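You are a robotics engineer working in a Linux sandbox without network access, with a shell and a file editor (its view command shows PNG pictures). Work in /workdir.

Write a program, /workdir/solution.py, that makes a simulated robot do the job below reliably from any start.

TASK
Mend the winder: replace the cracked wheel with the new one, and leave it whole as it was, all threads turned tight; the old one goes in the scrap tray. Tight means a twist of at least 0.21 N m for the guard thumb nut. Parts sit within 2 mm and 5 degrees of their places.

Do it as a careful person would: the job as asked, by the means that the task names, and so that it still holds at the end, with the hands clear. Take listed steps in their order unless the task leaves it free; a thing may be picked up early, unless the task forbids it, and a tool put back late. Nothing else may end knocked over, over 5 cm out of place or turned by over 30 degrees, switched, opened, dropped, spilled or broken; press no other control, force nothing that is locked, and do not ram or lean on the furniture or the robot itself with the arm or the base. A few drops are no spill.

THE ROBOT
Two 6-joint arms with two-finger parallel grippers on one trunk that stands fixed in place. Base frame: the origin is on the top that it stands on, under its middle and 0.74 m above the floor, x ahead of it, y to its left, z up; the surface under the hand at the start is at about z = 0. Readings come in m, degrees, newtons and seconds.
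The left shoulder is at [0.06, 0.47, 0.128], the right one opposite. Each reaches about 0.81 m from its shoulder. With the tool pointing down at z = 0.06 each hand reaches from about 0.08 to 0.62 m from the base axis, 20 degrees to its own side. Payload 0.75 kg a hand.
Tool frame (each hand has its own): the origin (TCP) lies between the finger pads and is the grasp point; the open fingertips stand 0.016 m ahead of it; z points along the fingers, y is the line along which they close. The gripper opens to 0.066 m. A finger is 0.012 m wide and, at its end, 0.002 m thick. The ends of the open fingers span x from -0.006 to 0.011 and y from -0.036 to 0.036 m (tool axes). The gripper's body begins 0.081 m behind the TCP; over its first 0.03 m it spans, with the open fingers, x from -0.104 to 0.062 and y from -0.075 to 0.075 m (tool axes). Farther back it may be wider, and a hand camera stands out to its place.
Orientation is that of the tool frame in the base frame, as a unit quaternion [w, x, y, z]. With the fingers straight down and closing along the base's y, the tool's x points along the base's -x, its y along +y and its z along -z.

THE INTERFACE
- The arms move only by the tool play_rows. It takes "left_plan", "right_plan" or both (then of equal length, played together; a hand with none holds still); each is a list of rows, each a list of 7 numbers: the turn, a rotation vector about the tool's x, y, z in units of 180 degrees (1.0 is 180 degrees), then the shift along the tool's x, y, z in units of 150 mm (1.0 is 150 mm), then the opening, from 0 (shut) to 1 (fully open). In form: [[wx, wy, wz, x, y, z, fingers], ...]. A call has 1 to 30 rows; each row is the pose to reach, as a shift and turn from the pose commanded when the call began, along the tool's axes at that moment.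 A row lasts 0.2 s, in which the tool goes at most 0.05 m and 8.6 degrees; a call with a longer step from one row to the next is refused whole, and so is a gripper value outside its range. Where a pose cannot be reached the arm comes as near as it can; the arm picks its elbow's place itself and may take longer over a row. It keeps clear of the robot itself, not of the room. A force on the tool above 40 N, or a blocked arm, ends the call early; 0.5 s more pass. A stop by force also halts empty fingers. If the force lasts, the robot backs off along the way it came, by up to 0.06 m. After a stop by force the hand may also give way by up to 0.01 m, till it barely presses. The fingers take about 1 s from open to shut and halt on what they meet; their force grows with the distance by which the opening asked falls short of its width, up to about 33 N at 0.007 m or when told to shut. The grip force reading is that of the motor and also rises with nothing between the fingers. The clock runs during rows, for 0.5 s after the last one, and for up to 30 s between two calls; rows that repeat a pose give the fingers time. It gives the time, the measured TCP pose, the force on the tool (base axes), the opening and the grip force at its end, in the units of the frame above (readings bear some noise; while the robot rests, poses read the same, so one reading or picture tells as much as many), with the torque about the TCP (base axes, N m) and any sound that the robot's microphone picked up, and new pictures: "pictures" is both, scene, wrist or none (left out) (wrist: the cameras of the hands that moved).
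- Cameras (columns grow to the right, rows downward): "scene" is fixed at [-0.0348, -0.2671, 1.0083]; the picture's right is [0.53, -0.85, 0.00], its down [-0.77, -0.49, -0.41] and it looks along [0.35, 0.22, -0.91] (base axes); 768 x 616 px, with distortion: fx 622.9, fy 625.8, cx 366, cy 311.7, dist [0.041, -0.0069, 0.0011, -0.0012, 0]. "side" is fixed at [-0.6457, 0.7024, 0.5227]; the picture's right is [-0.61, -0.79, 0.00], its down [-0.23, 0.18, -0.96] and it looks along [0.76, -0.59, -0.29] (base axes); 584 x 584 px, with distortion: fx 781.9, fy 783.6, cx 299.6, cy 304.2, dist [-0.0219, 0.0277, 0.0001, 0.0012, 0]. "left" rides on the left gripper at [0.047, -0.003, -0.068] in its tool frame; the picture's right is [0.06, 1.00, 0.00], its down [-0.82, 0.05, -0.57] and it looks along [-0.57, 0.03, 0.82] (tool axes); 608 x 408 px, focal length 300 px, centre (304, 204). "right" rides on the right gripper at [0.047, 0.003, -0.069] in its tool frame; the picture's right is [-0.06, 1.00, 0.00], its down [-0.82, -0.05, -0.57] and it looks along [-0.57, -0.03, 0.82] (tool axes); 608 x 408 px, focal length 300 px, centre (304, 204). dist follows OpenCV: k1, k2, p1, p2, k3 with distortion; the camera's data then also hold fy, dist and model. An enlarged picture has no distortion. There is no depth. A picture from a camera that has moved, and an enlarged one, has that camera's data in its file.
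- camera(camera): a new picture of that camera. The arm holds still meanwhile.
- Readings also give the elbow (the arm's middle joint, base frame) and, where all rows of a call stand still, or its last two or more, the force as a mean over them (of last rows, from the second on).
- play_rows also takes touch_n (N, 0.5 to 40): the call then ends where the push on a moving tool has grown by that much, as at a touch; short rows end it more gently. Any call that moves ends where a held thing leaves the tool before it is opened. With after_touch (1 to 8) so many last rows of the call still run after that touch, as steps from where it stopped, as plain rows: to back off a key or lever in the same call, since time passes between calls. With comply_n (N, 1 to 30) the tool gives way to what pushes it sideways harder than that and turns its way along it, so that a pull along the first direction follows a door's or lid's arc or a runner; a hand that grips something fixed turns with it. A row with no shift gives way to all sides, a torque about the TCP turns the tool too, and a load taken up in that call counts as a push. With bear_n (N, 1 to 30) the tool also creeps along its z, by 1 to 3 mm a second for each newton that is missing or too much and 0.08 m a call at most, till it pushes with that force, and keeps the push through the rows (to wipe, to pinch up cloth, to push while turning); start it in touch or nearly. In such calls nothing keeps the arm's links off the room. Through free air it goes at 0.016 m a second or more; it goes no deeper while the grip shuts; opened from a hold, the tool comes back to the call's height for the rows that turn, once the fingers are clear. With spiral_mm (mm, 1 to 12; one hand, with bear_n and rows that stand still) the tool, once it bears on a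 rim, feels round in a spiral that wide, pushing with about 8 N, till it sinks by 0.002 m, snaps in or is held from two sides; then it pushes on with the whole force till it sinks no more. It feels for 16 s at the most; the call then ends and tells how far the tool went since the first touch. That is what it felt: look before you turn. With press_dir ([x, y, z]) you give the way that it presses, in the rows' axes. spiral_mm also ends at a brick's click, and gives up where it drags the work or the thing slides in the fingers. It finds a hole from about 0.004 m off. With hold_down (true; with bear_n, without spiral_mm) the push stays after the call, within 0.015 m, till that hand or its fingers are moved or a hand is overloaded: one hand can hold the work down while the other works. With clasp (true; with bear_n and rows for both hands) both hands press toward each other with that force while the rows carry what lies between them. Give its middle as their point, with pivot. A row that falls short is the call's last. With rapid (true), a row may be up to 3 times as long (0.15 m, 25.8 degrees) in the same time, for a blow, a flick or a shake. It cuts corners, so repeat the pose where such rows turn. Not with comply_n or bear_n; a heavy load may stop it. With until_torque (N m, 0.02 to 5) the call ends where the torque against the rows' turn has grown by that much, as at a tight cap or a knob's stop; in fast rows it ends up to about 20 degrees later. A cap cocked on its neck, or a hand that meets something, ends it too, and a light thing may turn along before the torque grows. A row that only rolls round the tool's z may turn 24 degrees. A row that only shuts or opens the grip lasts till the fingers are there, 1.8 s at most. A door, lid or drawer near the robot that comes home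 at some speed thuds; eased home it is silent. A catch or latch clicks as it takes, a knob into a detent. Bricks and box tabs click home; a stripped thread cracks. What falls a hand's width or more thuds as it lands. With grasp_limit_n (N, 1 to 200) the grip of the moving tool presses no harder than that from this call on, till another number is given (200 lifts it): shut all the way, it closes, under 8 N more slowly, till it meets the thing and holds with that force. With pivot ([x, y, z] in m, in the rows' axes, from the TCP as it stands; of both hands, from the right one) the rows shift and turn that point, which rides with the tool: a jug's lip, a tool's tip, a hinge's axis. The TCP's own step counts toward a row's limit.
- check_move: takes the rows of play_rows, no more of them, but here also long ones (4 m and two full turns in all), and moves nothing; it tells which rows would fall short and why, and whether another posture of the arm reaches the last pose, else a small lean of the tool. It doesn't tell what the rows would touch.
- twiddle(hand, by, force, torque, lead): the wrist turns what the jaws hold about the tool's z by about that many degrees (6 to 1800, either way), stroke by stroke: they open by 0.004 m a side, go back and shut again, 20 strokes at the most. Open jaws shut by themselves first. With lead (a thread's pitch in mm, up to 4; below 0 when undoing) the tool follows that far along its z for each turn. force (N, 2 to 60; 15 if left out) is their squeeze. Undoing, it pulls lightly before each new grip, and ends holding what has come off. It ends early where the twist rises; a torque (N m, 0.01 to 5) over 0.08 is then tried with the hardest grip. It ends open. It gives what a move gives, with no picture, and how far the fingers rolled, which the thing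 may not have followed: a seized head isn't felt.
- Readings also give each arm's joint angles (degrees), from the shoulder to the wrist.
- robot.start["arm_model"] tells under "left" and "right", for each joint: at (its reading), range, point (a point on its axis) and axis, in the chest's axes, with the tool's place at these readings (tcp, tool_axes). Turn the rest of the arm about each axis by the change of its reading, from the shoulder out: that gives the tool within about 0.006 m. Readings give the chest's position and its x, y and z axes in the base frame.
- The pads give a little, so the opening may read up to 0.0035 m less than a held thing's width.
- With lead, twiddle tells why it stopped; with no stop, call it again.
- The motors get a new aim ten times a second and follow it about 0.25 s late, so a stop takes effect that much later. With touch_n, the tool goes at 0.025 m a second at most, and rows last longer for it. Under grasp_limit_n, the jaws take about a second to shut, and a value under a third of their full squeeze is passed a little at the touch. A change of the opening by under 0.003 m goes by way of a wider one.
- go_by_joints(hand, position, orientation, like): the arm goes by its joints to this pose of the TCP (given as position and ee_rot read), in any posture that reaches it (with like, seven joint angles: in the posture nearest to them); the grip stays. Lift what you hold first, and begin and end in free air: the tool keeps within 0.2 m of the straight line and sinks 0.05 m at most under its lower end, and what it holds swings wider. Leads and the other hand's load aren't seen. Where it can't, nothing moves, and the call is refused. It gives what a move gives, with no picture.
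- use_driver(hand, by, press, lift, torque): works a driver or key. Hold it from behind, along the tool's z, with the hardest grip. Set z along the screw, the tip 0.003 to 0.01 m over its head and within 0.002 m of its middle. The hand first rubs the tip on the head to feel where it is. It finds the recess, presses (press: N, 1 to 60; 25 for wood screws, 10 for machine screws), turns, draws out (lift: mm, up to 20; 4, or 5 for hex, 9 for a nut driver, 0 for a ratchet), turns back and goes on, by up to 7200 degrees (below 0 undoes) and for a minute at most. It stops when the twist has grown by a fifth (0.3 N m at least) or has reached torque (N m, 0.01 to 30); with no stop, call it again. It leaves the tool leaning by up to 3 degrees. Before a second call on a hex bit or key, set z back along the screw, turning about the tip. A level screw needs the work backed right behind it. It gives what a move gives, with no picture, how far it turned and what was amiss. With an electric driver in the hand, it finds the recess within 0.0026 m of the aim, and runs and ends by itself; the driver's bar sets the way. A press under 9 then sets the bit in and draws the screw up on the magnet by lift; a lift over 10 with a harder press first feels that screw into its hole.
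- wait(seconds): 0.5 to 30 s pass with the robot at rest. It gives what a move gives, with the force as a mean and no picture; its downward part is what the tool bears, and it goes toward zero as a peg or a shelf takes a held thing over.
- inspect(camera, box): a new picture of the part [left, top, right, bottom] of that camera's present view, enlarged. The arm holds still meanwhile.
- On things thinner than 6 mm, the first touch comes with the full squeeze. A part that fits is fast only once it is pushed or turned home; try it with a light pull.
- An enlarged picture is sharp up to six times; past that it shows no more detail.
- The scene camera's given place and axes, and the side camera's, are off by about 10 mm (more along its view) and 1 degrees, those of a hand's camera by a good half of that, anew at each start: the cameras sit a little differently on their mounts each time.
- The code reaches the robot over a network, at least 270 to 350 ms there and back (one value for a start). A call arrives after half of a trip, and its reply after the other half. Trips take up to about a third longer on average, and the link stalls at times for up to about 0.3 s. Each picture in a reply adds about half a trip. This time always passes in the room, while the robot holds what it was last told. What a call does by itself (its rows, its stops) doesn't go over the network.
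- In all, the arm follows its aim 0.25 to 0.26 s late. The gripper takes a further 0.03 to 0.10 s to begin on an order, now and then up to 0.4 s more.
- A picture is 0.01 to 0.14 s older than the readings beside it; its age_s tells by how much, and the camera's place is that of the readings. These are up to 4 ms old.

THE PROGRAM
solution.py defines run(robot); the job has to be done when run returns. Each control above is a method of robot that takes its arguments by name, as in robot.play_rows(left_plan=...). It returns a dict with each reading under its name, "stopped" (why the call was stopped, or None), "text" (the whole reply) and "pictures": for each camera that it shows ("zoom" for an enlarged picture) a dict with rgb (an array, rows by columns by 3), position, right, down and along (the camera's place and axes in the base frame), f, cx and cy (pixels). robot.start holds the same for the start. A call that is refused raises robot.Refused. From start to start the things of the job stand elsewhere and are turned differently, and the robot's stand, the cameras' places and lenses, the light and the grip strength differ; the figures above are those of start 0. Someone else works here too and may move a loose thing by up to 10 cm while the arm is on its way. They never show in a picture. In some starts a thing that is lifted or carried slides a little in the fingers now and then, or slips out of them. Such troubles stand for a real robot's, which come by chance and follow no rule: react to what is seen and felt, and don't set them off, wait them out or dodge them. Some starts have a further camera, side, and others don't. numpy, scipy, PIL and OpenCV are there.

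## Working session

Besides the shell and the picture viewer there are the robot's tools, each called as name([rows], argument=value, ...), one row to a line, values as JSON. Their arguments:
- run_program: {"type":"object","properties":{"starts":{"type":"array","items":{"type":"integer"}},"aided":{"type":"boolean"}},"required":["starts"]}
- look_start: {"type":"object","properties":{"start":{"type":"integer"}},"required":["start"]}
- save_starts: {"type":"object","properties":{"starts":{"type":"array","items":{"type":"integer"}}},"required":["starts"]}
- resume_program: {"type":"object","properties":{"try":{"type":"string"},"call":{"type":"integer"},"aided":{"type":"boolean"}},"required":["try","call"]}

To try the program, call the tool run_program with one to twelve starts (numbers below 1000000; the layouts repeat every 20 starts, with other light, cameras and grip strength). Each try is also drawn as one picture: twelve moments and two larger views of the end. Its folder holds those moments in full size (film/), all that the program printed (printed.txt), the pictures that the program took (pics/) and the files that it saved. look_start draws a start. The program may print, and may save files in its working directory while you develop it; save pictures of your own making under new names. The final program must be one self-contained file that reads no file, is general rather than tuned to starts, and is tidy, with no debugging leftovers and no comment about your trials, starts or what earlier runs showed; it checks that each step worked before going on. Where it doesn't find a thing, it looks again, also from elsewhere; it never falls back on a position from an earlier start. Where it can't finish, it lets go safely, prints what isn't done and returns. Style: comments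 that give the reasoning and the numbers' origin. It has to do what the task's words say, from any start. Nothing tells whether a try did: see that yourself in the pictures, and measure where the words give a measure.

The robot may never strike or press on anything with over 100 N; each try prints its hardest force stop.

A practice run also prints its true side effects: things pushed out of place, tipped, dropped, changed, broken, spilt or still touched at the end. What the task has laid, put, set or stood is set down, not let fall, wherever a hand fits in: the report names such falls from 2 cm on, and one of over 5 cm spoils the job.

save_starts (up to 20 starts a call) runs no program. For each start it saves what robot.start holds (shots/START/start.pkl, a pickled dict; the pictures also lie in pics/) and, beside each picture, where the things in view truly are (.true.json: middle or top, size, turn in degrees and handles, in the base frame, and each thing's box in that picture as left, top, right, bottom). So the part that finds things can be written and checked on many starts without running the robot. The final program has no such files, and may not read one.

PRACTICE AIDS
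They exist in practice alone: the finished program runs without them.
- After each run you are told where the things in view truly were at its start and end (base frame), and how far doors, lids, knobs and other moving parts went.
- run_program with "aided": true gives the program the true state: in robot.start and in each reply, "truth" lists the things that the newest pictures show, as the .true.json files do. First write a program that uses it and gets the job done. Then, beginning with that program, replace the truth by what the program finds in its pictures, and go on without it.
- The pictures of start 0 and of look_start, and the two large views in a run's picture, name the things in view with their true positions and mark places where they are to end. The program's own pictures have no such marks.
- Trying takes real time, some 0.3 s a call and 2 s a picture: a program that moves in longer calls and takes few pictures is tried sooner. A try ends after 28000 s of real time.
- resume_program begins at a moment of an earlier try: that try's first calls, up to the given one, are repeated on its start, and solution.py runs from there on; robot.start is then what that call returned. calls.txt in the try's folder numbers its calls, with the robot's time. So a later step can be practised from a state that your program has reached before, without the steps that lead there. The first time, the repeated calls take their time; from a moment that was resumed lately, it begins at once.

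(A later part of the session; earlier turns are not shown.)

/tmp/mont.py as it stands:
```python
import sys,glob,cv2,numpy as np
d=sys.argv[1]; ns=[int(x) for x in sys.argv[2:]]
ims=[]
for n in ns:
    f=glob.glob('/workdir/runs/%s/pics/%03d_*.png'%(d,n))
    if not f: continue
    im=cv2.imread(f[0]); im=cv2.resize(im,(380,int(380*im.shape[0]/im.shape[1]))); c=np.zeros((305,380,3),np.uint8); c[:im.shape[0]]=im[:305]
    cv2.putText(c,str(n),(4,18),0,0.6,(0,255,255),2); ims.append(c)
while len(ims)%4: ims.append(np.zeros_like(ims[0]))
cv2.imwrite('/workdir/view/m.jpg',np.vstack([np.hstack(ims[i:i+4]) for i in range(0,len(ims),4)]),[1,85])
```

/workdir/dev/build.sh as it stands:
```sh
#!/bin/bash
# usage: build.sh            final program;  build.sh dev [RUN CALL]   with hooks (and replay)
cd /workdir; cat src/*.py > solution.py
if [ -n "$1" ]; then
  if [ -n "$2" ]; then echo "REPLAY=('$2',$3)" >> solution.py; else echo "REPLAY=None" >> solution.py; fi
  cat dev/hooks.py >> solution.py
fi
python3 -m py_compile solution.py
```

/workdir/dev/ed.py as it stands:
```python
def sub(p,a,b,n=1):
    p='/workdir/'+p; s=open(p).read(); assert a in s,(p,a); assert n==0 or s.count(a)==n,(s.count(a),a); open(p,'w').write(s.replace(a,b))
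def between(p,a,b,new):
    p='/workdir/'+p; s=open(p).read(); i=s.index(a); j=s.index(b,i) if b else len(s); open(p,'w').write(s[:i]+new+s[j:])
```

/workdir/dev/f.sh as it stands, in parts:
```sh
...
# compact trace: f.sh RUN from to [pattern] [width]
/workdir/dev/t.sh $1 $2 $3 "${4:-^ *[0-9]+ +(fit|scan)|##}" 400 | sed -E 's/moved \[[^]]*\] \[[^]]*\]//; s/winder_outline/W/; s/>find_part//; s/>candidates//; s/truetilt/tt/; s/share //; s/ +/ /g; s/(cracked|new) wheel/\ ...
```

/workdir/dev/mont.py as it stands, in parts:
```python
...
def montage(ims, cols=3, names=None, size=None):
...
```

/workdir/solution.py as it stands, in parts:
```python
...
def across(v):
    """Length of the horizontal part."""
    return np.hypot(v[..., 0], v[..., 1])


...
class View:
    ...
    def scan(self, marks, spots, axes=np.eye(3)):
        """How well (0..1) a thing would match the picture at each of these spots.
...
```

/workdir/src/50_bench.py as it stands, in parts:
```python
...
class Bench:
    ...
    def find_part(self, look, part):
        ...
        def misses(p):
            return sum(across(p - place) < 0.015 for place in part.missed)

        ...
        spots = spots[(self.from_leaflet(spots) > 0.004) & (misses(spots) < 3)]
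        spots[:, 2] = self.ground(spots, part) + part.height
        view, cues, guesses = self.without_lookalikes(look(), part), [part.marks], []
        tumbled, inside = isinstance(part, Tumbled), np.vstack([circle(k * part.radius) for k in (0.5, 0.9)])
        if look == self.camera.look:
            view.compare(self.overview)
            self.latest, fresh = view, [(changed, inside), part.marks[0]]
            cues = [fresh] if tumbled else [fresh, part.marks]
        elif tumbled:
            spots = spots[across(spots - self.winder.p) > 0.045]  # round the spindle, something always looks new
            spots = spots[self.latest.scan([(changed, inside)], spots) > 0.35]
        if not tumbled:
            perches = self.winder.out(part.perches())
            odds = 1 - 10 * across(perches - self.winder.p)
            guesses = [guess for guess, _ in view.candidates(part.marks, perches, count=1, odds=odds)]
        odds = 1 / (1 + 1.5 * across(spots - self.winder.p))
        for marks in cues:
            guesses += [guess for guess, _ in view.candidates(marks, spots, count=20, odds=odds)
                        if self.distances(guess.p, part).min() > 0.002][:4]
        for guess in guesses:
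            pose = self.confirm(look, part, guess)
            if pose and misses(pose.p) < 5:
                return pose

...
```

View /workdir/runs/052_start1053/film.png

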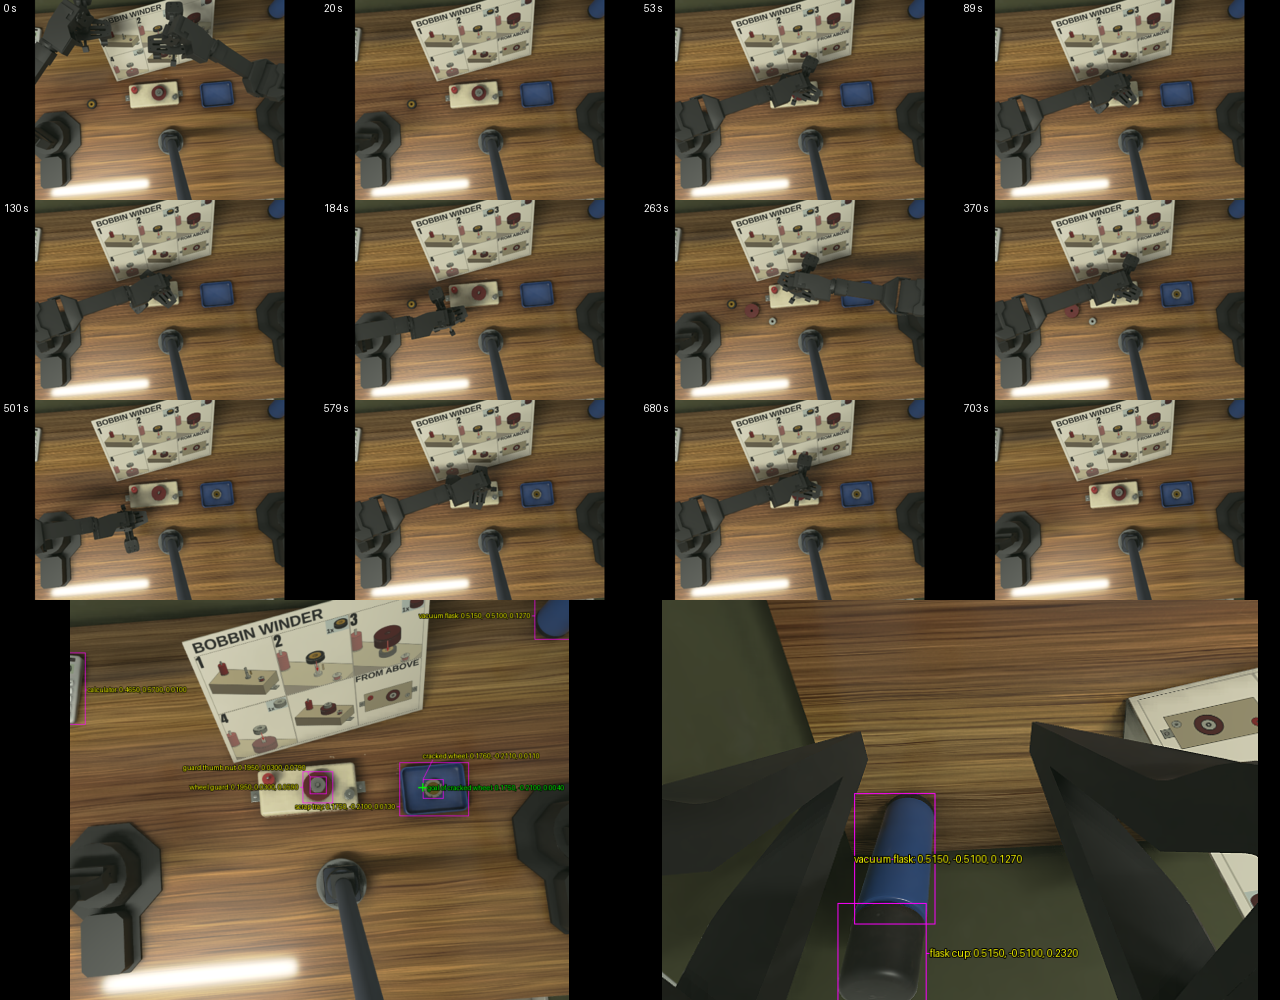

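```bash
cd /workdir && cat > /tmp/e105.py <<'EOF'
import sys; sys.path.insert(0,'/workdir/dev')
from ed import *
between('src/50_bench.py','''        elif tumbled:
''','''        if not tumbled:
            perches''','''        elif tumbled:  # round the spindle something always looks new, and farther out stand other things
            off = across(spots - self.winder.p)
            spots = spots[(off > 0.045) & (off < 0.3) & (self.latest.scan([(changed, inside)], spots) > 0.35)]
''')
sub('src/50_bench.py','''            if pose and misses(pose.p) < 5:
''','''            if pose and misses(pose.p) < 5:  # a fit can slide back to such a place from beside it
''')
EOF
python3 /tmp/e105.py && dev/build.sh && awk 'length>120' solution.py; python3 keep/unused.py; python3 /tmp/path.py; cp solution.py keep/final_e.py; tail -20 solution.py
```

```text
[]
leaflet_outline 478 {'eye'}
recognise 562 {'view', 'pose'}
outline 577 {'eye'}
049_start349 True
  scene [[36, -12, 62], [60, -18, 15], [14, -30, 62], [-8, -32, 62]]
  hand  [[58, -24, 15], [58, -2, 15], [36, -30, 62]] true [ 63. -18.  16.]
050_start371 True
  scene [[26, -20, 62], [200, -488, 15], [220, -488, 15], [188, -506, 15]]
  hand  [] true [-204.   -9.   15.]
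050_start375 True
  scene [[-220, 322, 15], [32, 4, 62], [20, 26, 62], [22, -28, 62]]
  hand  [] true [-224.  338.   15.]
050_start375 True
  scene [[-220, 322, 15], [32, 4, 62], [20, 26, 62], [-226, 342, 15]]
  hand  [] true [-224.  338.   15.]
        if arm:
            if arm.load:
                self.put_down_nearby(arm.load, [arm])
            self.back_off(0.14)
            self.park()


def run(robot):
    job = Job(robot)
    steps = job.steps()
    try:
        while steps:
            steps[0][1]()
            print("done:", steps.pop(0)[0])
    except (Trouble, robot.Refused) as trouble:
        print(f"stopped, as {trouble}. Not done:", "; ".join(name for name, _ in steps))
    try:
        job.withdraw()
    except (Trouble, robot.Refused) as trouble:
        print(f"the hand can't withdraw, as {trouble}")
```

run_program(starts=[1060,1061,1062,1063,1064,1065,1066,1067,1068,1069,1070,1071], aided=false)

```text
start 1060: the program ran to its end; ended at 683 s after 488 calls; force stops 0; side effects: none; picture: runs/053_start1060/film.png
truly, at the start (base frame, m): new wheel middle [0.298, 0.292, 0.007], turned 17.0 degrees; wheel guard middle [0.295, 0.08, 0.059], turned -90.0 degrees; guard thumb nut middle [0.295, 0.08, 0.079], turned -90.0 degrees; scrap tray top [0.275, -0.16, 0.004], turned -90.0 degrees; scrap tray middle [0.275, -0.16, 0.013], turned -90.0 degrees; leaflet middle [0.547, 0.097, 0.133], turned -87.0 degrees
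truly, at the end (base frame, m): new wheel middle [0.295, 0.08, 0.058], turned 18.0 degrees; wheel guard middle [0.295, 0.08, 0.059], turned -100.0 degrees; guard thumb nut middle [0.295, 0.08, 0.079], turned -113.0 degrees; cracked wheel middle [0.275, -0.16, 0.011], turned -114.0 degrees; scrap tray top [0.275, -0.16, 0.004], turned -90.0 degrees; flask cup middle [0.615, -0.46, 0.232], turned -90.0 degrees; vacuum flask middle [0.615, -0.46, 0.127], turned -90.0 degrees; scrap tray middle [0.275, -0.16, 0.013], turned -90.0 degrees
done: see what stands where
done: unscrew the thumb nut
done: take off the guard
done: put the cracked wheel in the tray
done: fit the new wheel
done: fit the guard
the nut bears 0.46 N m
done: screw the nut on tight
done: look it all over

start 1061: the program ran to its end; ended at 365 s after 236 calls; force stops 0; side effects: none; picture: runs/053_start1061/film.png
truly, at the start (base frame, m): new wheel middle [0.414, 0.244, 0.007], turned 178.0 degrees; wheel guard middle [0.295, -0.02, 0.059], turned -90.0 degrees; guard thumb nut middle [0.295, -0.02, 0.079], turned -90.0 degrees; scrap tray top [0.275, -0.26, 0.004], turned -90.0 degrees; leaflet middle [0.473, -0.075, 0.133], turned -84.0 degrees; scrap tray middle [0.275, -0.26, 0.013], turned -90.0 degrees
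truly, at the end (base frame, m): new wheel middle [0.414, 0.244, 0.007], turned 178.0 degrees; wheel guard middle [0.184, -0.13, 0.013], turned -101.0 degrees; guard thumb nut middle [0.184, -0.041, 0.008], turned -155.0 degrees; cracked wheel middle [0.276, -0.258, 0.011], turned -60.0 degrees; scrap tray top [0.276, -0.259, 0.004], turned -90.0 degrees; flask cup middle [0.615, -0.56, 0.232], turned -90.0 degrees; scrap tray middle [0.276, -0.259, 0.013], turned -90.0 degrees; vacuum flask middle [0.615, -0.56, 0.127], turned -90.0 degrees
done: see what stands where
done: unscrew the thumb nut
done: take off the guard
done: put the cracked wheel in the tray
stopped, as the left hand's camera doesn't make out the winder. Not done: fit the new wheel; fit the guard; screw the nut on tight; look it all over

start 1062: the program ran to its end; ended at 653 s after 446 calls; force stops 0; side effects: none; picture: runs/053_start1062/film.png
truly, at the start (base frame, m): new wheel middle [0.213, 0.273, 0.007], turned 100.0 degrees; wheel guard middle [0.195, 0.08, 0.059], turned -90.0 degrees; guard thumb nut middle [0.195, 0.08, 0.079], turned -90.0 degrees; scrap tray top [0.175, -0.16, 0.004], turned -90.0 degrees; flask cup middle [0.515, -0.46, 0.232], turned -90.0 degrees; leaflet middle [0.463, 0.128, 0.133], turned -86.0 degrees; vacuum flask middle [0.515, -0.46, 0.127], turned -90.0 degrees; calculator middle [0.465, 0.62, 0.01], turned -100.0 degrees
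truly, at the end (base frame, m): new wheel middle [0.195, 0.08, 0.058], turned 124.0 degrees; wheel guard middle [0.195, 0.081, 0.059], turned -60.0 degrees; guard thumb nut middle [0.195, 0.08, 0.079], turned -145.0 degrees; cracked wheel middle [0.181, -0.161, 0.011], turned -64.0 degrees; scrap tray top [0.175, -0.16, 0.004], turned -90.0 degrees; flask cup middle [0.515, -0.46, 0.232], turned -90.0 degrees; vacuum flask middle [0.515, -0.46, 0.127], turned -90.0 degrees; calculator middle [0.465, 0.62, 0.01], turned -100.0 degrees; scrap tray middle [0.175, -0.16, 0.013], turned -90.0 degrees; leaflet middle [0.463, 0.128, 0.133], turned -86.0 degrees
done: see what stands where
done: unscrew the thumb nut
done: take off the guard
done: put the cracked wheel in the tray
done: fit the new wheel
done: fit the guard
the nut bears 0.35 N m
done: screw the nut on tight
done: look it all over

start 1063: the program ran to its end; ended at 691 s after 477 calls; force stops 0; side effects: none; picture: runs/053_start1063/film.png
truly, at the start (base frame, m): new wheel middle [0.318, 0.226, 0.007], turned 122.0 degrees; wheel guard middle [0.245, 0.08, 0.059], turned -90.0 degrees; guard thumb nut middle [0.245, 0.08, 0.079], turned -90.0 degrees; scrap tray top [0.225, -0.16, 0.004], turned -90.0 degrees; scrap tray middle [0.225, -0.16, 0.013], turned -90.0 degrees; leaflet middle [0.499, 0.126, 0.133], turned -81.0 degrees; calculator middle [0.515, 0.62, 0.01], turned -100.0 degrees
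truly, at the end (base frame, m): new wheel middle [0.245, 0.08, 0.058], turned 13.0 degrees; wheel guard middle [0.245, 0.081, 0.059], turned -69.0 degrees; guard thumb nut middle [0.245, 0.08, 0.079], turned -145.0 degrees; cracked wheel middle [0.221, -0.158, 0.011], turned -55.0 degrees; scrap tray top [0.225, -0.159, 0.004], turned -90.0 degrees; flask cup middle [0.565, -0.46, 0.232], turned -90.0 degrees; vacuum flask middle [0.565, -0.46, 0.127], turned -90.0 degrees; scrap tray middle [0.225, -0.159, 0.013], turned -90.0 degrees
done: see what stands where
done: unscrew the thumb nut
done: take off the guard
done: put the cracked wheel in the tray
done: fit the new wheel
done: fit the guard
the nut bears 0.35 N m
done: screw the nut on tight
done: look it all over

start 1064: the program ran to its end; ended at 639 s after 435 calls; force stops 0; side effects: none; picture: runs/053_start1064/film.png
truly, at the start (base frame, m): new wheel middle [0.169, 0.259, 0.007], turned -157.0 degrees; wheel guard middle [0.145, -0.02, 0.059], turned -90.0 degrees; guard thumb nut middle [0.145, -0.02, 0.079], turned -90.0 degrees; scrap tray top [0.125, -0.26, 0.004], turned -90.0 degrees; leaflet middle [0.369, 0.083, 0.133], turned -78.0 degrees; scrap tray middle [0.125, -0.26, 0.013], turned -90.0 degrees; flask cup middle [0.465, -0.56, 0.232], turned -90.0 degrees
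truly, at the end (base frame, m): new wheel middle [0.145, -0.02, 0.058], turned 135.0 degrees; wheel guard middle [0.145, -0.02, 0.059], turned 146.0 degrees; guard thumb nut middle [0.145, -0.02, 0.079], turned -172.0 degrees; cracked wheel middle [0.126, -0.26, 0.011], turned -61.0 degrees; scrap tray top [0.125, -0.26, 0.004], turned -90.0 degrees; flask cup middle [0.465, -0.56, 0.232], turned -90.0 degrees; vacuum flask middle [0.465, -0.56, 0.127], turned -90.0 degrees; calculator middle [0.415, 0.52, 0.01], turned -100.0 degrees; scrap tray middle [0.125, -0.26, 0.013], turned -90.0 degrees; leaflet middle [0.369, 0.083, 0.133], turned -78.0 degrees
done: see what stands where
done: unscrew the thumb nut
done: take off the guard
done: put the cracked wheel in the tray
done: fit the new wheel
done: fit the guard
the nut bears 0.36 N m
done: screw the nut on tight
done: look it all over

start 1065: the program ran to its end; ended at 624 s after 413 calls; force stops 0; side effects: none; picture: runs/053_start1065/film.png
truly, at the start (base frame, m): new wheel middle [0.158, 0.1, 0.007], turned 173.0 degrees; wheel guard middle [0.295, 0.03, 0.059], turned -90.0 degrees; guard thumb nut middle [0.295, 0.03, 0.079], turned -90.0 degrees; scrap tray top [0.275, -0.21, 0.004], turned -90.0 degrees; scrap tray middle [0.275, -0.21, 0.013], turned -90.0 degrees; leaflet middle [0.513, -0.011, 0.133], turned -76.0 degrees
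truly, at the end (base frame, m): new wheel middle [0.295, 0.03, 0.058], turned -137.0 degrees; wheel guard middle [0.295, 0.03, 0.059], turned -91.0 degrees; guard thumb nut middle [0.295, 0.03, 0.079], turned -124.0 degrees; cracked wheel middle [0.275, -0.211, 0.011], turned -57.0 degrees; scrap tray top [0.275, -0.21, 0.004], turned -90.0 degrees; flask cup middle [0.615, -0.51, 0.232], turned -90.0 degrees; scrap tray middle [0.275, -0.21, 0.013], turned -90.0 degrees; vacuum flask middle [0.615, -0.51, 0.127], turned -90.0 degrees
done: see what stands where
done: unscrew the thumb nut
done: take off the guard
done: put the cracked wheel in the tray
done: fit the new wheel
done: fit the guard
the nut bears 0.37 N m
done: screw the nut on tight
done: look it all over

start 1066: the program ran to its end; ended at 630 s after 416 calls; force stops 0; side effects: none; picture: runs/053_start1066/film.png
truly, at the start (base frame, m): new wheel middle [0.317, -0.029, 0.007], turned -109.0 degrees; wheel guard middle [0.195, 0.03, 0.059], turned -90.0 degrees; guard thumb nut middle [0.195, 0.03, 0.079], turned -90.0 degrees; scrap tray top [0.175, -0.21, 0.004], turned -90.0 degrees; leaflet middle [0.475, 0.009, 0.133], turned -89.0 degrees; scrap tray middle [0.175, -0.21, 0.013], turned -90.0 degrees; flask cup middle [0.515, -0.51, 0.232], turned -90.0 degrees; vacuum flask middle [0.515, -0.51, 0.127], turned -90.0 degrees
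truly, at the end (base frame, m): new wheel middle [0.195, 0.03, 0.058], turned -79.0 degrees; wheel guard middle [0.195, 0.03, 0.059], turned 98.0 degrees; guard thumb nut middle [0.195, 0.03, 0.079], turned 71.0 degrees; cracked wheel middle [0.172, -0.21, 0.011], turned -63.0 degrees; scrap tray top [0.175, -0.21, 0.004], turned -90.0 degrees; flask cup middle [0.515, -0.51, 0.232], turned -90.0 degrees; vacuum flask middle [0.515, -0.51, 0.127], turned -90.0 degrees; calculator middle [0.465, 0.57, 0.01], turned -100.0 degrees; scrap tray middle [0.175, -0.21, 0.013], turned -90.0 degrees
done: see what stands where
done: unscrew the thumb nut
done: take off the guard
done: put the cracked wheel in the tray
done: fit the new wheel
done: fit the guard
the nut bears 0.36 N m
done: screw the nut on tight
done: look it all over

start 1067: the program ran to its end; ended at 718 s after 515 calls; force stops 0; side effects: none; picture: runs/053_start1067/film.png
truly, at the start (base frame, m): new wheel middle [0.226, 0.306, 0.007], turned -112.0 degrees; wheel guard middle [0.145, 0.08, 0.059], turned -90.0 degrees; guard thumb nut middle [0.145, 0.08, 0.079], turned -90.0 degrees; scrap tray top [0.125, -0.16, 0.004], turned -90.0 degrees; flask cup middle [0.465, -0.46, 0.232], turned -90.0 degrees; vacuum flask middle [0.465, -0.46, 0.127], turned -90.0 degrees; leaflet middle [0.372, 0.101, 0.133], turned -90.0 degrees; calculator middle [0.415, 0.62, 0.01], turned -100.0 degrees
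truly, at the end (base frame, m): new wheel middle [0.145, 0.08, 0.058], turned -87.0 degrees; wheel guard middle [0.145, 0.081, 0.059], turned -80.0 degrees; guard thumb nut middle [0.145, 0.08, 0.079], turned 79.0 degrees; cracked wheel middle [0.127, -0.161, 0.011], turned -100.0 degrees; scrap tray top [0.125, -0.16, 0.004], turned -90.0 degrees; flask cup middle [0.465, -0.46, 0.232], turned -90.0 degrees; vacuum flask middle [0.465, -0.46, 0.127], turned -90.0 degrees; calculator middle [0.415, 0.62, 0.01], turned -100.0 degrees; leaflet middle [0.372, 0.101, 0.133], turned -90.0 degrees
done: see what stands where
done: unscrew the thumb nut
done: take off the guard
done: put the cracked wheel in the tray
done: fit the new wheel
done: fit the guard
the nut bears 0.35 N m
done: screw the nut on tight
done: look it all over

start 1068: the program ran to its end; ended at 678 s after 452 calls; force stops 0; side effects: none; picture: runs/053_start1068/film.png
truly, at the start (base frame, m): new wheel middle [0.171, 0.244, 0.007], turned 51.0 degrees; wheel guard middle [0.145, 0.03, 0.059], turned -90.0 degrees; guard thumb nut middle [0.145, 0.03, 0.079], turned -90.0 degrees; scrap tray top [0.125, -0.21, 0.004], turned -90.0 degrees; leaflet middle [0.374, -0.009, 0.133], turned -83.0 degrees; scrap tray middle [0.125, -0.21, 0.013], turned -90.0 degrees
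truly, at the end (base frame, m): new wheel middle [0.145, 0.03, 0.058], turned 45.0 degrees; wheel guard middle [0.145, 0.03, 0.059], turned -119.0 degrees; guard thumb nut middle [0.145, 0.03, 0.079], turned 153.0 degrees; cracked wheel middle [0.128, -0.209, 0.011], turned -65.0 degrees; scrap tray top [0.125, -0.21, 0.004], turned -90.0 degrees; flask cup middle [0.465, -0.51, 0.232], turned -90.0 degrees; vacuum flask middle [0.465, -0.51, 0.127], turned -90.0 degrees; scrap tray middle [0.125, -0.21, 0.013], turned -90.0 degrees
done: see what stands where
done: unscrew the thumb nut
done: take off the guard
done: put the cracked wheel in the tray
done: fit the new wheel
done: fit the guard
the nut bears 0.37 N m
done: screw the nut on tight
done: look it all over

start 1069: the program ran to its end; ended at 675 s after 461 calls; force stops 0; side effects: none; picture: runs/053_start1069/film.png
truly, at the start (base frame, m): new wheel middle [0.32, 0.323, 0.007], turned -133.0 degrees; wheel guard middle [0.245, 0.08, 0.059], turned -90.0 degrees; guard thumb nut middle [0.245, 0.08, 0.079], turned -90.0 degrees; scrap tray top [0.225, -0.16, 0.004], turned -90.0 degrees; leaflet middle [0.473, 0.049, 0.133], turned -101.0 degrees; scrap tray middle [0.225, -0.16, 0.013], turned -90.0 degrees
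truly, at the end (base frame, m): new wheel middle [0.245, 0.08, 0.058], turned -138.0 degrees; wheel guard middle [0.245, 0.08, 0.059], turned -89.0 degrees; guard thumb nut middle [0.245, 0.08, 0.079], turned 61.0 degrees; cracked wheel middle [0.227, -0.159, 0.011], turned -67.0 degrees; scrap tray top [0.225, -0.16, 0.004], turned -90.0 degrees; flask cup middle [0.565, -0.46, 0.232], turned -90.0 degrees; vacuum flask middle [0.565, -0.46, 0.127], turned -90.0 degrees; scrap tray middle [0.225, -0.16, 0.013], turned -90.0 degrees; calculator middle [0.515, 0.62, 0.01], turned -100.0 degrees
done: see what stands where
done: unscrew the thumb nut
done: take off the guard
done: put the cracked wheel in the tray
done: fit the new wheel
done: fit the guard
the nut bears 0.33 N m
done: screw the nut on tight
done: look it all over

start 1070: the program ran to its end; ended at 660 s after 452 calls; force stops 0; side effects: none; picture: runs/053_start1070/film.png
truly, at the start (base frame, m): new wheel middle [0.151, -0.029, 0.007], turned 154.0 degrees; wheel guard middle [0.245, 0.03, 0.059], turned -90.0 degrees; guard thumb nut middle [0.245, 0.03, 0.079], turned -90.0 degrees; scrap tray top [0.225, -0.21, 0.004], turned -90.0 degrees; scrap tray middle [0.225, -0.21, 0.013], turned -90.0 degrees; leaflet middle [0.504, -0.057, 0.133], turned -91.0 degrees; flask cup middle [0.565, -0.51, 0.232], turned -90.0 degrees; vacuum flask middle [0.565, -0.51, 0.127], turned -90.0 degrees
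truly, at the end (base frame, m): new wheel middle [0.245, 0.03, 0.058], turned 125.0 degrees; wheel guard middle [0.245, 0.03, 0.059], turned -109.0 degrees; guard thumb nut middle [0.245, 0.03, 0.079], turned 61.0 degrees; cracked wheel middle [0.222, -0.21, 0.011], turned -109.0 degrees; scrap tray top [0.225, -0.21, 0.004], turned -90.0 degrees; flask cup middle [0.565, -0.51, 0.232], turned -90.0 degrees; scrap tray middle [0.225, -0.21, 0.013], turned -90.0 degrees; vacuum flask middle [0.565, -0.51, 0.127], turned -90.0 degrees; calculator middle [0.515, 0.57, 0.01], turned -100.0 degrees
done: see what stands where
done: unscrew the thumb nut
done: take off the guard
done: put the cracked wheel in the tray
done: fit the new wheel
done: fit the guard
the nut bears 0.49 N m
done: screw the nut on tight
done: look it all over

start 1071: the program ran to its end; ended at 626 s after 418 calls; force stops 0; side effects: none; picture: runs/053_start1071/film.png
truly, at the start (base frame, m): new wheel middle [0.234, 0.3, 0.007], turned -132.0 degrees; wheel guard middle [0.245, -0.02, 0.059], turned -90.0 degrees; guard thumb nut middle [0.245, -0.02, 0.079], turned -90.0 degrees; scrap tray top [0.225, -0.26, 0.004], turned -90.0 degrees; scrap tray middle [0.225, -0.26, 0.013], turned -90.0 degrees; leaflet middle [0.512, 0.096, 0.133], turned -95.0 degrees
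truly, at the end (base frame, m): new wheel middle [0.245, -0.02, 0.058], turned -179.0 degrees; wheel guard middle [0.245, -0.021, 0.059], turned 153.0 degrees; guard thumb nut middle [0.245, -0.02, 0.079], turned 152.0 degrees; cracked wheel middle [0.222, -0.259, 0.011], turned -61.0 degrees; scrap tray top [0.226, -0.26, 0.004], turned -90.0 degrees; flask cup middle [0.565, -0.56, 0.232], turned -90.0 degrees; vacuum flask middle [0.565, -0.56, 0.127], turned -90.0 degrees; scrap tray middle [0.226, -0.26, 0.013], turned -90.0 degrees; calculator middle [0.515, 0.52, 0.01], turned -100.0 degrees
done: see what stands where
done: unscrew the thumb nut
done: take off the guard
done: put the cracked wheel in the tray
done: fit the new wheel
done: fit the guard
the nut bears 0.44 N m
done: screw the nut on tight
done: look it all over
```

run_program(starts=[1072,1073,1074,1075,1076,1077,1078,1079,1080,1081,1082,1083], aided=false)

```text
start 1072: the program ran to its end; ended at 672 s after 465 calls; force stops 0; side effects: none; picture: runs/054_start1072/film.png
truly, at the start (base frame, m): new wheel middle [0.371, 0.009, 0.007], turned -52.0 degrees; wheel guard middle [0.295, 0.08, 0.059], turned -90.0 degrees; guard thumb nut middle [0.295, 0.08, 0.079], turned -90.0 degrees; scrap tray top [0.275, -0.16, 0.004], turned -90.0 degrees; scrap tray middle [0.275, -0.16, 0.013], turned -90.0 degrees; leaflet middle [0.543, 0.099, 0.133], turned -81.0 degrees; flask cup middle [0.615, -0.46, 0.232], turned -90.0 degrees
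truly, at the end (base frame, m): wheel guard middle [0.295, 0.081, 0.059], turned -53.0 degrees; guard thumb nut middle [0.295, 0.08, 0.079], turned 102.0 degrees; cracked wheel middle [0.272, -0.159, 0.011], turned -124.0 degrees; scrap tray top [0.275, -0.16, 0.004], turned -90.0 degrees; flask cup middle [0.615, -0.46, 0.232], turned -90.0 degrees; scrap tray middle [0.275, -0.16, 0.013], turned -90.0 degrees; vacuum flask middle [0.615, -0.46, 0.127], turned -90.0 degrees
done: see what stands where
done: unscrew the thumb nut
done: take off the guard
done: put the cracked wheel in the tray
done: fit the new wheel
done: fit the guard
the nut bears 0.40 N m
done: screw the nut on tight
done: look it all over

start 1073: the program ran to its end; ended at 634 s after 414 calls; force stops 0; side effects: none; picture: runs/054_start1073/film.png
truly, at the start (base frame, m): new wheel middle [0.182, 0.314, 0.007], turned 111.0 degrees; wheel guard middle [0.195, 0.03, 0.059], turned -90.0 degrees; guard thumb nut middle [0.195, 0.03, 0.079], turned -90.0 degrees; scrap tray top [0.175, -0.21, 0.004], turned -90.0 degrees; leaflet middle [0.404, 0.014, 0.133], turned -79.0 degrees; scrap tray middle [0.175, -0.21, 0.013], turned -90.0 degrees; calculator middle [0.465, 0.57, 0.01], turned -100.0 degrees
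truly, at the end (base frame, m): new wheel middle [0.195, 0.03, 0.058], turned 123.0 degrees; wheel guard middle [0.195, 0.031, 0.059], turned -109.0 degrees; guard thumb nut middle [0.195, 0.03, 0.079], turned -69.0 degrees; cracked wheel middle [0.174, -0.211, 0.011], turned -66.0 degrees; scrap tray top [0.175, -0.21, 0.004], turned -90.0 degrees; flask cup middle [0.515, -0.51, 0.232], turned -90.0 degrees; vacuum flask middle [0.515, -0.51, 0.127], turned -90.0 degrees; scrap tray middle [0.175, -0.21, 0.013], turned -90.0 degrees; calculator middle [0.465, 0.57, 0.01], turned -100.0 degrees
done: see what stands where
done: unscrew the thumb nut
done: take off the guard
done: put the cracked wheel in the tray
done: fit the new wheel
done: fit the guard
the nut bears 0.38 N m
done: screw the nut on tight
done: look it all over

start 1074: the program ran to its end; ended at 742 s after 512 calls; force stops 0; side effects: none; picture: runs/054_start1074/film.png
truly, at the start (base frame, m): new wheel middle [0.125, 0.104, 0.007], turned -17.0 degrees; wheel guard middle [0.245, -0.07, 0.059], turned -90.0 degrees; guard thumb nut middle [0.245, -0.07, 0.079], turned -90.0 degrees; scrap tray top [0.225, -0.31, 0.004], turned -90.0 degrees; scrap tray middle [0.225, -0.31, 0.013], turned -90.0 degrees; calculator middle [0.515, 0.47, 0.01], turned -100.0 degrees; leaflet middle [0.484, 0.017, 0.133], turned -86.0 degrees
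truly, at the end (base frame, m): new wheel middle [0.245, -0.07, 0.058], turned -31.0 degrees; wheel guard middle [0.245, -0.07, 0.059], turned -58.0 degrees; guard thumb nut middle [0.245, -0.07, 0.079], turned 168.0 degrees; cracked wheel middle [0.225, -0.31, 0.011], turned -58.0 degrees; scrap tray top [0.226, -0.31, 0.004], turned -90.0 degrees; flask cup middle [0.565, -0.61, 0.232], turned -90.0 degrees; scrap tray middle [0.226, -0.31, 0.013], turned -90.0 degrees; vacuum flask middle [0.565, -0.61, 0.127], turned -90.0 degrees; calculator middle [0.515, 0.47, 0.01], turned -100.0 degrees
done: see what stands where
done: unscrew the thumb nut
done: take off the guard
done: put the cracked wheel in the tray
done: fit the new wheel
done: fit the guard
the nut bears 0.43 N m
done: screw the nut on tight
done: look it all over

start 1075: the program ran to its end; ended at 656 s after 443 calls; force stops 0; side effects: none; picture: runs/054_start1075/film.png
truly, at the start (base frame, m): new wheel middle [0.15, 0.278, 0.007], turned -144.0 degrees; wheel guard middle [0.145, 0.08, 0.059], turned -90.0 degrees; guard thumb nut middle [0.145, 0.08, 0.079], turned -90.0 degrees; scrap tray top [0.125, -0.16, 0.004], turned -90.0 degrees; flask cup middle [0.465, -0.46, 0.232], turned -90.0 degrees; vacuum flask middle [0.465, -0.46, 0.127], turned -90.0 degrees; calculator middle [0.415, 0.62, 0.01], turned -100.0 degrees; leaflet middle [0.373, 0.154, 0.133], turned -85.0 degrees
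truly, at the end (base frame, m): new wheel middle [0.145, 0.08, 0.058], turned -136.0 degrees; wheel guard middle [0.145, 0.08, 0.059], turned -146.0 degrees; guard thumb nut middle [0.145, 0.08, 0.079], turned 99.0 degrees; cracked wheel middle [0.135, -0.158, 0.011], turned -65.0 degrees; scrap tray top [0.125, -0.159, 0.004], turned -90.0 degrees; flask cup middle [0.465, -0.46, 0.232], turned -90.0 degrees; vacuum flask middle [0.465, -0.46, 0.127], turned -90.0 degrees; leaflet middle [0.373, 0.154, 0.133], turned -85.0 degrees; calculator middle [0.415, 0.62, 0.01], turned -100.0 degrees; scrap tray middle [0.125, -0.159, 0.013], turned -90.0 degrees
done: see what stands where
done: unscrew the thumb nut
done: take off the guard
done: put the cracked wheel in the tray
done: fit the new wheel
done: fit the guard
the nut bears 0.39 N m
done: screw the nut on tight
done: look it all over

start 1076: the program ran to its end; ended at 657 s after 444 calls; force stops 0; side effects: none; picture: runs/054_start1076/film.png
truly, at the start (base frame, m): new wheel middle [0.072, 0.254, 0.007], turned -90.0 degrees; wheel guard middle [0.145, 0.08, 0.059], turned -90.0 degrees; guard thumb nut middle [0.145, 0.08, 0.079], turned -90.0 degrees; scrap tray top [0.125, -0.16, 0.004], turned -90.0 degrees; flask cup middle [0.465, -0.46, 0.232], turned -90.0 degrees; vacuum flask middle [0.465, -0.46, 0.127], turned -90.0 degrees; leaflet middle [0.376, 0.089, 0.133], turned -89.0 degrees
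truly, at the end (base frame, m): new wheel middle [0.145, 0.08, 0.058], turned -26.0 degrees; wheel guard middle [0.145, 0.081, 0.059], turned -109.0 degrees; guard thumb nut middle [0.145, 0.08, 0.079], turned 89.0 degrees; cracked wheel middle [0.125, -0.157, 0.011], turned -142.0 degrees; scrap tray top [0.125, -0.16, 0.004], turned -90.0 degrees; flask cup middle [0.465, -0.46, 0.232], turned -90.0 degrees; vacuum flask middle [0.465, -0.46, 0.127], turned -90.0 degrees; calculator middle [0.415, 0.62, 0.01], turned -100.0 degrees; leaflet middle [0.376, 0.089, 0.133], turned -89.0 degrees; scrap tray middle [0.125, -0.16, 0.013], turned -90.0 degrees
done: see what stands where
done: unscrew the thumb nut
done: take off the guard
done: put the cracked wheel in the tray
done: fit the new wheel
done: fit the guard
the nut bears 0.34 N m
done: screw the nut on tight
done: look it all over

start 1077: the program ran to its end; ended at 691 s after 438 calls; force stops 0; side effects: none; picture: runs/054_start1077/film.png
truly, at the start (base frame, m): new wheel middle [0.289, 0.222, 0.007], turned -102.0 degrees; wheel guard middle [0.195, -0.02, 0.059], turned -90.0 degrees; guard thumb nut middle [0.195, -0.02, 0.079], turned -90.0 degrees; scrap tray top [0.175, -0.26, 0.004], turned -90.0 degrees; leaflet middle [0.371, -0.069, 0.133], turned -85.0 degrees; scrap tray middle [0.175, -0.26, 0.013], turned -90.0 degrees
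truly, at the end (base frame, m): new wheel middle [0.195, -0.02, 0.058], turned -180.0 degrees; wheel guard middle [0.195, -0.02, 0.059], turned -173.0 degrees; guard thumb nut middle [0.195, -0.02, 0.079], turned 131.0 degrees; cracked wheel middle [0.177, -0.262, 0.011], turned -61.0 degrees; scrap tray top [0.175, -0.26, 0.004], turned -90.0 degrees; flask cup middle [0.515, -0.56, 0.232], turned -90.0 degrees; vacuum flask middle [0.515, -0.56, 0.127], turned -90.0 degrees; scrap tray middle [0.175, -0.26, 0.013], turned -90.0 degrees; calculator middle [0.465, 0.52, 0.01], turned -100.0 degrees; leaflet middle [0.371, -0.069, 0.133], turned -85.0 degrees
done: see what stands where
done: unscrew the thumb nut
done: take off the guard
done: put the cracked wheel in the tray
done: fit the new wheel
done: fit the guard
the nut bears 0.39 N m
done: screw the nut on tight
done: look it all over

start 1078: the program ran to its end; ended at 745 s after 499 calls; force stops 0; side effects: none; picture: runs/054_start1078/film.png
truly, at the start (base frame, m): new wheel middle [0.162, 0.35, 0.007], turned 40.0 degrees; wheel guard middle [0.145, 0.08, 0.059], turned -90.0 degrees; guard thumb nut middle [0.145, 0.08, 0.079], turned -90.0 degrees; scrap tray top [0.125, -0.16, 0.004], turned -90.0 degrees; flask cup middle [0.465, -0.46, 0.232], turned -90.0 degrees; vacuum flask middle [0.465, -0.46, 0.127], turned -90.0 degrees; leaflet middle [0.354, 0.205, 0.133], turned -79.0 degrees; calculator middle [0.415, 0.62, 0.01], turned -100.0 degrees
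truly, at the end (base frame, m): new wheel middle [0.145, 0.08, 0.058], turned 64.0 degrees; wheel guard middle [0.145, 0.081, 0.059], turned -59.0 degrees; guard thumb nut middle [0.145, 0.08, 0.079], turned -118.0 degrees; cracked wheel middle [0.125, -0.161, 0.011], turned -54.0 degrees; scrap tray top [0.125, -0.16, 0.004], turned -90.0 degrees; flask cup middle [0.465, -0.46, 0.232], turned -90.0 degrees; vacuum flask middle [0.465, -0.46, 0.127], turned -90.0 degrees; leaflet middle [0.354, 0.205, 0.133], turned -79.0 degrees; calculator middle [0.415, 0.62, 0.01], turned -100.0 degrees
done: see what stands where
done: unscrew the thumb nut
done: take off the guard
the cracked wheel slipped out of the fingers; trying again
done: put the cracked wheel in the tray
done: fit the new wheel
done: fit the guard
the nut bears 0.40 N m
done: screw the nut on tight
done: look it all over

start 1079: the program ran to its end; ended at 676 s after 450 calls; force stops 0; side effects: none; picture: runs/054_start1079/film.png
truly, at the start (base frame, m): new wheel middle [0.136, 0.145, 0.007], turned -34.0 degrees; wheel guard middle [0.195, -0.02, 0.059], turned -90.0 degrees; guard thumb nut middle [0.195, -0.02, 0.079], turned -90.0 degrees; scrap tray top [0.175, -0.26, 0.004], turned -90.0 degrees; leaflet middle [0.436, 0.078, 0.133], turned -92.0 degrees; scrap tray middle [0.175, -0.26, 0.013], turned -90.0 degrees; flask cup middle [0.515, -0.56, 0.232], turned -90.0 degrees
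truly, at the end (base frame, m): new wheel middle [0.195, -0.02, 0.058], turned 11.0 degrees; wheel guard middle [0.195, -0.02, 0.059], turned 174.0 degrees; guard thumb nut middle [0.195, -0.02, 0.079], turned 151.0 degrees; cracked wheel middle [0.174, -0.259, 0.011], turned -63.0 degrees; scrap tray top [0.175, -0.26, 0.004], turned -90.0 degrees; flask cup middle [0.515, -0.56, 0.232], turned -90.0 degrees; vacuum flask middle [0.515, -0.56, 0.127], turned -90.0 degrees; scrap tray middle [0.175, -0.26, 0.013], turned -90.0 degrees
done: see what stands where
done: unscrew the thumb nut
done: take off the guard
done: put the cracked wheel in the tray
done: fit the new wheel
done: fit the guard
the nut bears 0.39 N m
done: screw the nut on tight
done: look it all over

start 1080: the program ran to its end; ended at 715 s after 492 calls; force stops 0; side effects: none; picture: runs/054_start1080/film.png
truly, at the start (base frame, m): new wheel middle [0.298, 0.292, 0.007], turned 17.0 degrees; wheel guard middle [0.295, 0.08, 0.059], turned -90.0 degrees; guard thumb nut middle [0.295, 0.08, 0.079], turned -90.0 degrees; scrap tray top [0.275, -0.16, 0.004], turned -90.0 degrees; scrap tray middle [0.275, -0.16, 0.013], turned -90.0 degrees; leaflet middle [0.547, 0.097, 0.133], turned -87.0 degrees
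truly, at the end (base frame, m): new wheel middle [0.295, 0.08, 0.058], turned 22.0 degrees; wheel guard middle [0.295, 0.08, 0.059], turned -90.0 degrees; guard thumb nut middle [0.295, 0.08, 0.079], turned 56.0 degrees; cracked wheel middle [0.28, -0.159, 0.011], turned -115.0 degrees; scrap tray top [0.275, -0.16, 0.004], turned -90.0 degrees; flask cup middle [0.615, -0.46, 0.232], turned -90.0 degrees; vacuum flask middle [0.615, -0.46, 0.127], turned -90.0 degrees; scrap tray middle [0.275, -0.16, 0.013], turned -90.0 degrees
done: see what stands where
done: unscrew the thumb nut
done: take off the guard
done: put the cracked wheel in the tray
done: fit the new wheel
done: fit the guard
the nut bears 0.35 N m
done: screw the nut on tight
done: look it all over

start 1081: the program ran to its end; ended at 635 s after 426 calls; force stops 0; side effects: none; picture: runs/054_start1081/film.png
truly, at the start (base frame, m): new wheel middle [0.414, 0.244, 0.007], turned 178.0 degrees; wheel guard middle [0.295, -0.02, 0.059], turned -90.0 degrees; guard thumb nut middle [0.295, -0.02, 0.079], turned -90.0 degrees; scrap tray top [0.275, -0.26, 0.004], turned -90.0 degrees; leaflet middle [0.473, -0.075, 0.133], turned -84.0 degrees; scrap tray middle [0.275, -0.26, 0.013], turned -90.0 degrees
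truly, at the end (base frame, m): new wheel middle [0.295, -0.02, 0.058], turned 117.0 degrees; wheel guard middle [0.295, -0.02, 0.059], turned -134.0 degrees; guard thumb nut middle [0.295, -0.02, 0.079], turned 76.0 degrees; cracked wheel middle [0.273, -0.259, 0.011], turned -62.0 degrees; scrap tray top [0.275, -0.26, 0.004], turned -90.0 degrees; scrap tray middle [0.275, -0.26, 0.013], turned -90.0 degrees; flask cup middle [0.615, -0.56, 0.232], turned -90.0 degrees; vacuum flask middle [0.615, -0.56, 0.127], turned -90.0 degrees
done: see what stands where
done: unscrew the thumb nut
done: take off the guard
done: put the cracked wheel in the tray
done: fit the new wheel
done: fit the guard
the nut bears 0.41 N m
done: screw the nut on tight
done: look it all over

start 1082: the program ran to its end; ended at 645 s after 449 calls; force stops 0; side effects: none; picture: runs/054_start1082/film.png
truly, at the start (base frame, m): new wheel middle [0.214, 0.273, 0.007], turned 100.0 degrees; wheel guard middle [0.195, 0.08, 0.059], turned -90.0 degrees; guard thumb nut middle [0.195, 0.08, 0.079], turned -90.0 degrees; scrap tray top [0.175, -0.16, 0.004], turned -90.0 degrees; leaflet middle [0.463, 0.128, 0.133], turned -86.0 degrees; scrap tray middle [0.175, -0.16, 0.013], turned -90.0 degrees; calculator middle [0.465, 0.62, 0.01], turned -100.0 degrees
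truly, at the end (base frame, m): new wheel middle [0.195, 0.08, 0.058], turned 133.0 degrees; wheel guard middle [0.195, 0.081, 0.059], turned -5.0 degrees; guard thumb nut middle [0.195, 0.08, 0.079], turned -103.0 degrees; cracked wheel middle [0.171, -0.16, 0.011], turned -56.0 degrees; scrap tray top [0.175, -0.16, 0.004], turned -90.0 degrees; flask cup middle [0.515, -0.46, 0.232], turned -90.0 degrees; vacuum flask middle [0.515, -0.46, 0.127], turned -90.0 degrees; scrap tray middle [0.175, -0.16, 0.013], turned -90.0 degrees
done: see what stands where
done: unscrew the thumb nut
done: take off the guard
done: put the cracked wheel in the tray
done: fit the new wheel
done: fit the guard
the nut bears 0.39 N m
done: screw the nut on tight
done: look it all over

start 1083: the program ran to its end; ended at 641 s after 448 calls; force stops 0; side effects: none; picture: runs/054_start1083/film.png
truly, at the start (base frame, m): new wheel middle [0.318, 0.226, 0.007], turned 122.0 degrees; wheel guard middle [0.245, 0.08, 0.059], turned -90.0 degrees; guard thumb nut middle [0.245, 0.08, 0.079], turned -90.0 degrees; scrap tray top [0.225, -0.16, 0.004], turned -90.0 degrees; scrap tray middle [0.225, -0.16, 0.013], turned -90.0 degrees; leaflet middle [0.499, 0.126, 0.133], turned -81.0 degrees; flask cup middle [0.565, -0.46, 0.232], turned -90.0 degrees
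truly, at the end (base frame, m): new wheel middle [0.245, 0.08, 0.058], turned 11.0 degrees; wheel guard middle [0.245, 0.08, 0.059], turned -59.0 degrees; guard thumb nut middle [0.245, 0.08, 0.079], turned 68.0 degrees; cracked wheel middle [0.221, -0.159, 0.011], turned -79.0 degrees; scrap tray top [0.225, -0.16, 0.004], turned -90.0 degrees; flask cup middle [0.565, -0.46, 0.232], turned -90.0 degrees; vacuum flask middle [0.565, -0.46, 0.127], turned -90.0 degrees; scrap tray middle [0.225, -0.16, 0.013], turned -90.0 degrees
done: see what stands where
done: unscrew the thumb nut
done: take off the guard
done: put the cracked wheel in the tray
done: fit the new wheel
done: fit the guard
the nut bears 0.37 N m
done: screw the nut on tight
done: look it all over
```

```bash
cd /workdir && tail -42 runs/053_start1061/calls.txt | tr '\n' ';'; ls runs/053_start1061/pics | tail -30; cat dev/mont.py | head -30; cat runs/053_start1061/pics/$(ls runs/053_start1061/pics | grep json | tail -1)
```

```text
195 295.6 s play_rows;196 296.9 s play_rows;197 298.2 s play_rows;198 299.2 s play_rows;199 301.2 s play_rows;200 302.4 s play_rows;201 304.5 s play_rows;202 304.9 s inspect;203 306.7 s check_move;204 312.0 s play_rows;205 313.3 s play_rows;206 314.6 s play_rows;207 315.0 s check_move;208 321.9 s play_rows;209 323.6 s play_rows;210 324.0 s camera;211 324.5 s camera;212 325.1 s check_move;213 327.6 s play_rows;214 328.0 s camera;215 328.6 s camera;216 329.1 s camera;217 329.9 s check_move;218 333.6 s play_rows;219 334.0 s camera;220 334.6 s camera;221 335.3 s check_move;222 340.2 s play_rows;223 340.6 s camera;224 341.1 s camera;225 342.0 s check_move;226 348.1 s play_rows;227 348.5 s camera;228 349.0 s camera;229 349.8 s check_move;230 353.7 s play_rows;231 354.1 s camera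;232 354.6 s camera;233 356.1 s play_rows;234 356.6 s check_move;235 363.5 s play_rows;236 365.0 s play_rows;222_zoom.json
222_zoom.png
235_zoom.json
235_zoom.png
244_left.json
244_left.png
245_left.json
245_left.png
248_left.json
248_left.png
249_left.json
249_left.png
251_left.json
251_left.png
254_left.json
254_left.png
255_left.json
255_left.png
258_left.json
258_left.png
259_left.json
259_left.png
263_left.json
263_left.png
264_left.json
264_left.png
267_left.json
267_left.png
268_left.json
268_left.png
import sys, pickle, cv2, numpy as np, glob
def montage(ims, cols=3, names=None, size=None):
    size=size or ims[0].shape[1::-1]
    out=[]
    for i,im in enumerate(ims):
        im=cv2.resize(np.ascontiguousarray(im),size,interpolation=cv2.INTER_AREA).copy()
        if names: cv2.putText(im,str(names[i]),(4,18),0,0.6,(0,255,255),2)
        out.append(im)
    while len(out)%cols: out.append(np.zeros_like(out[0]))
    return np.vstack([np.hstack(out[i:i+cols]) for i in range(0,len(out),cols)])
if __name__=='__main__':
    d=glob.glob('runs/%s*'%sys.argv[1])[0]
    L=[l for l in pickle.load(open(d+'/log.pkl','rb')) if l['kind']=='shot']
    if len(sys.argv)>2: L=[l for l in L if l['name'] in sys.argv[2].split(',')]
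    cv2.imwrite('view/m.jpg',montage([l['pic']['rgb'][:,:,::-1] for l in L],3 if len(L)>4 else 2,[l['name'] for l in L],(608,408)),[1,92])
{"position": [0.2108, -0.0056, 0.2895], "right": [-0.0691, 0.9973, 0.0246], "down": [0.8211, 0.0429, 0.5691], "along": [0.5666, 0.0595, -0.8219], "f": 300.4, "cx": 304.0, "cy": 204.0, "age_s": 0.123}
```

```bash
cd /workdir && cat > /tmp/m.py <<'EOF'
import sys,glob,cv2; sys.path.insert(0,'dev')
from mont import montage
fs=['runs/053_start1061/pics/%d_left.png'%n for n in (245,251,255,259,264,268)]
cv2.imwrite('view/m1061.png',montage([cv2.imread(f) for f in fs],3,[f[-12:] for f in fs]))
EOF
python3 /tmp/m.py; ls runs/053_start1061/pics | grep png | head -12
```

```text
000_left.png
000_right.png
000_scene.png
000_side.png
004_scene.png
005_scene.png
006_scene.png
007_scene.png
008_zoom.png
016_right.png
017_right.png
021_right.png
```

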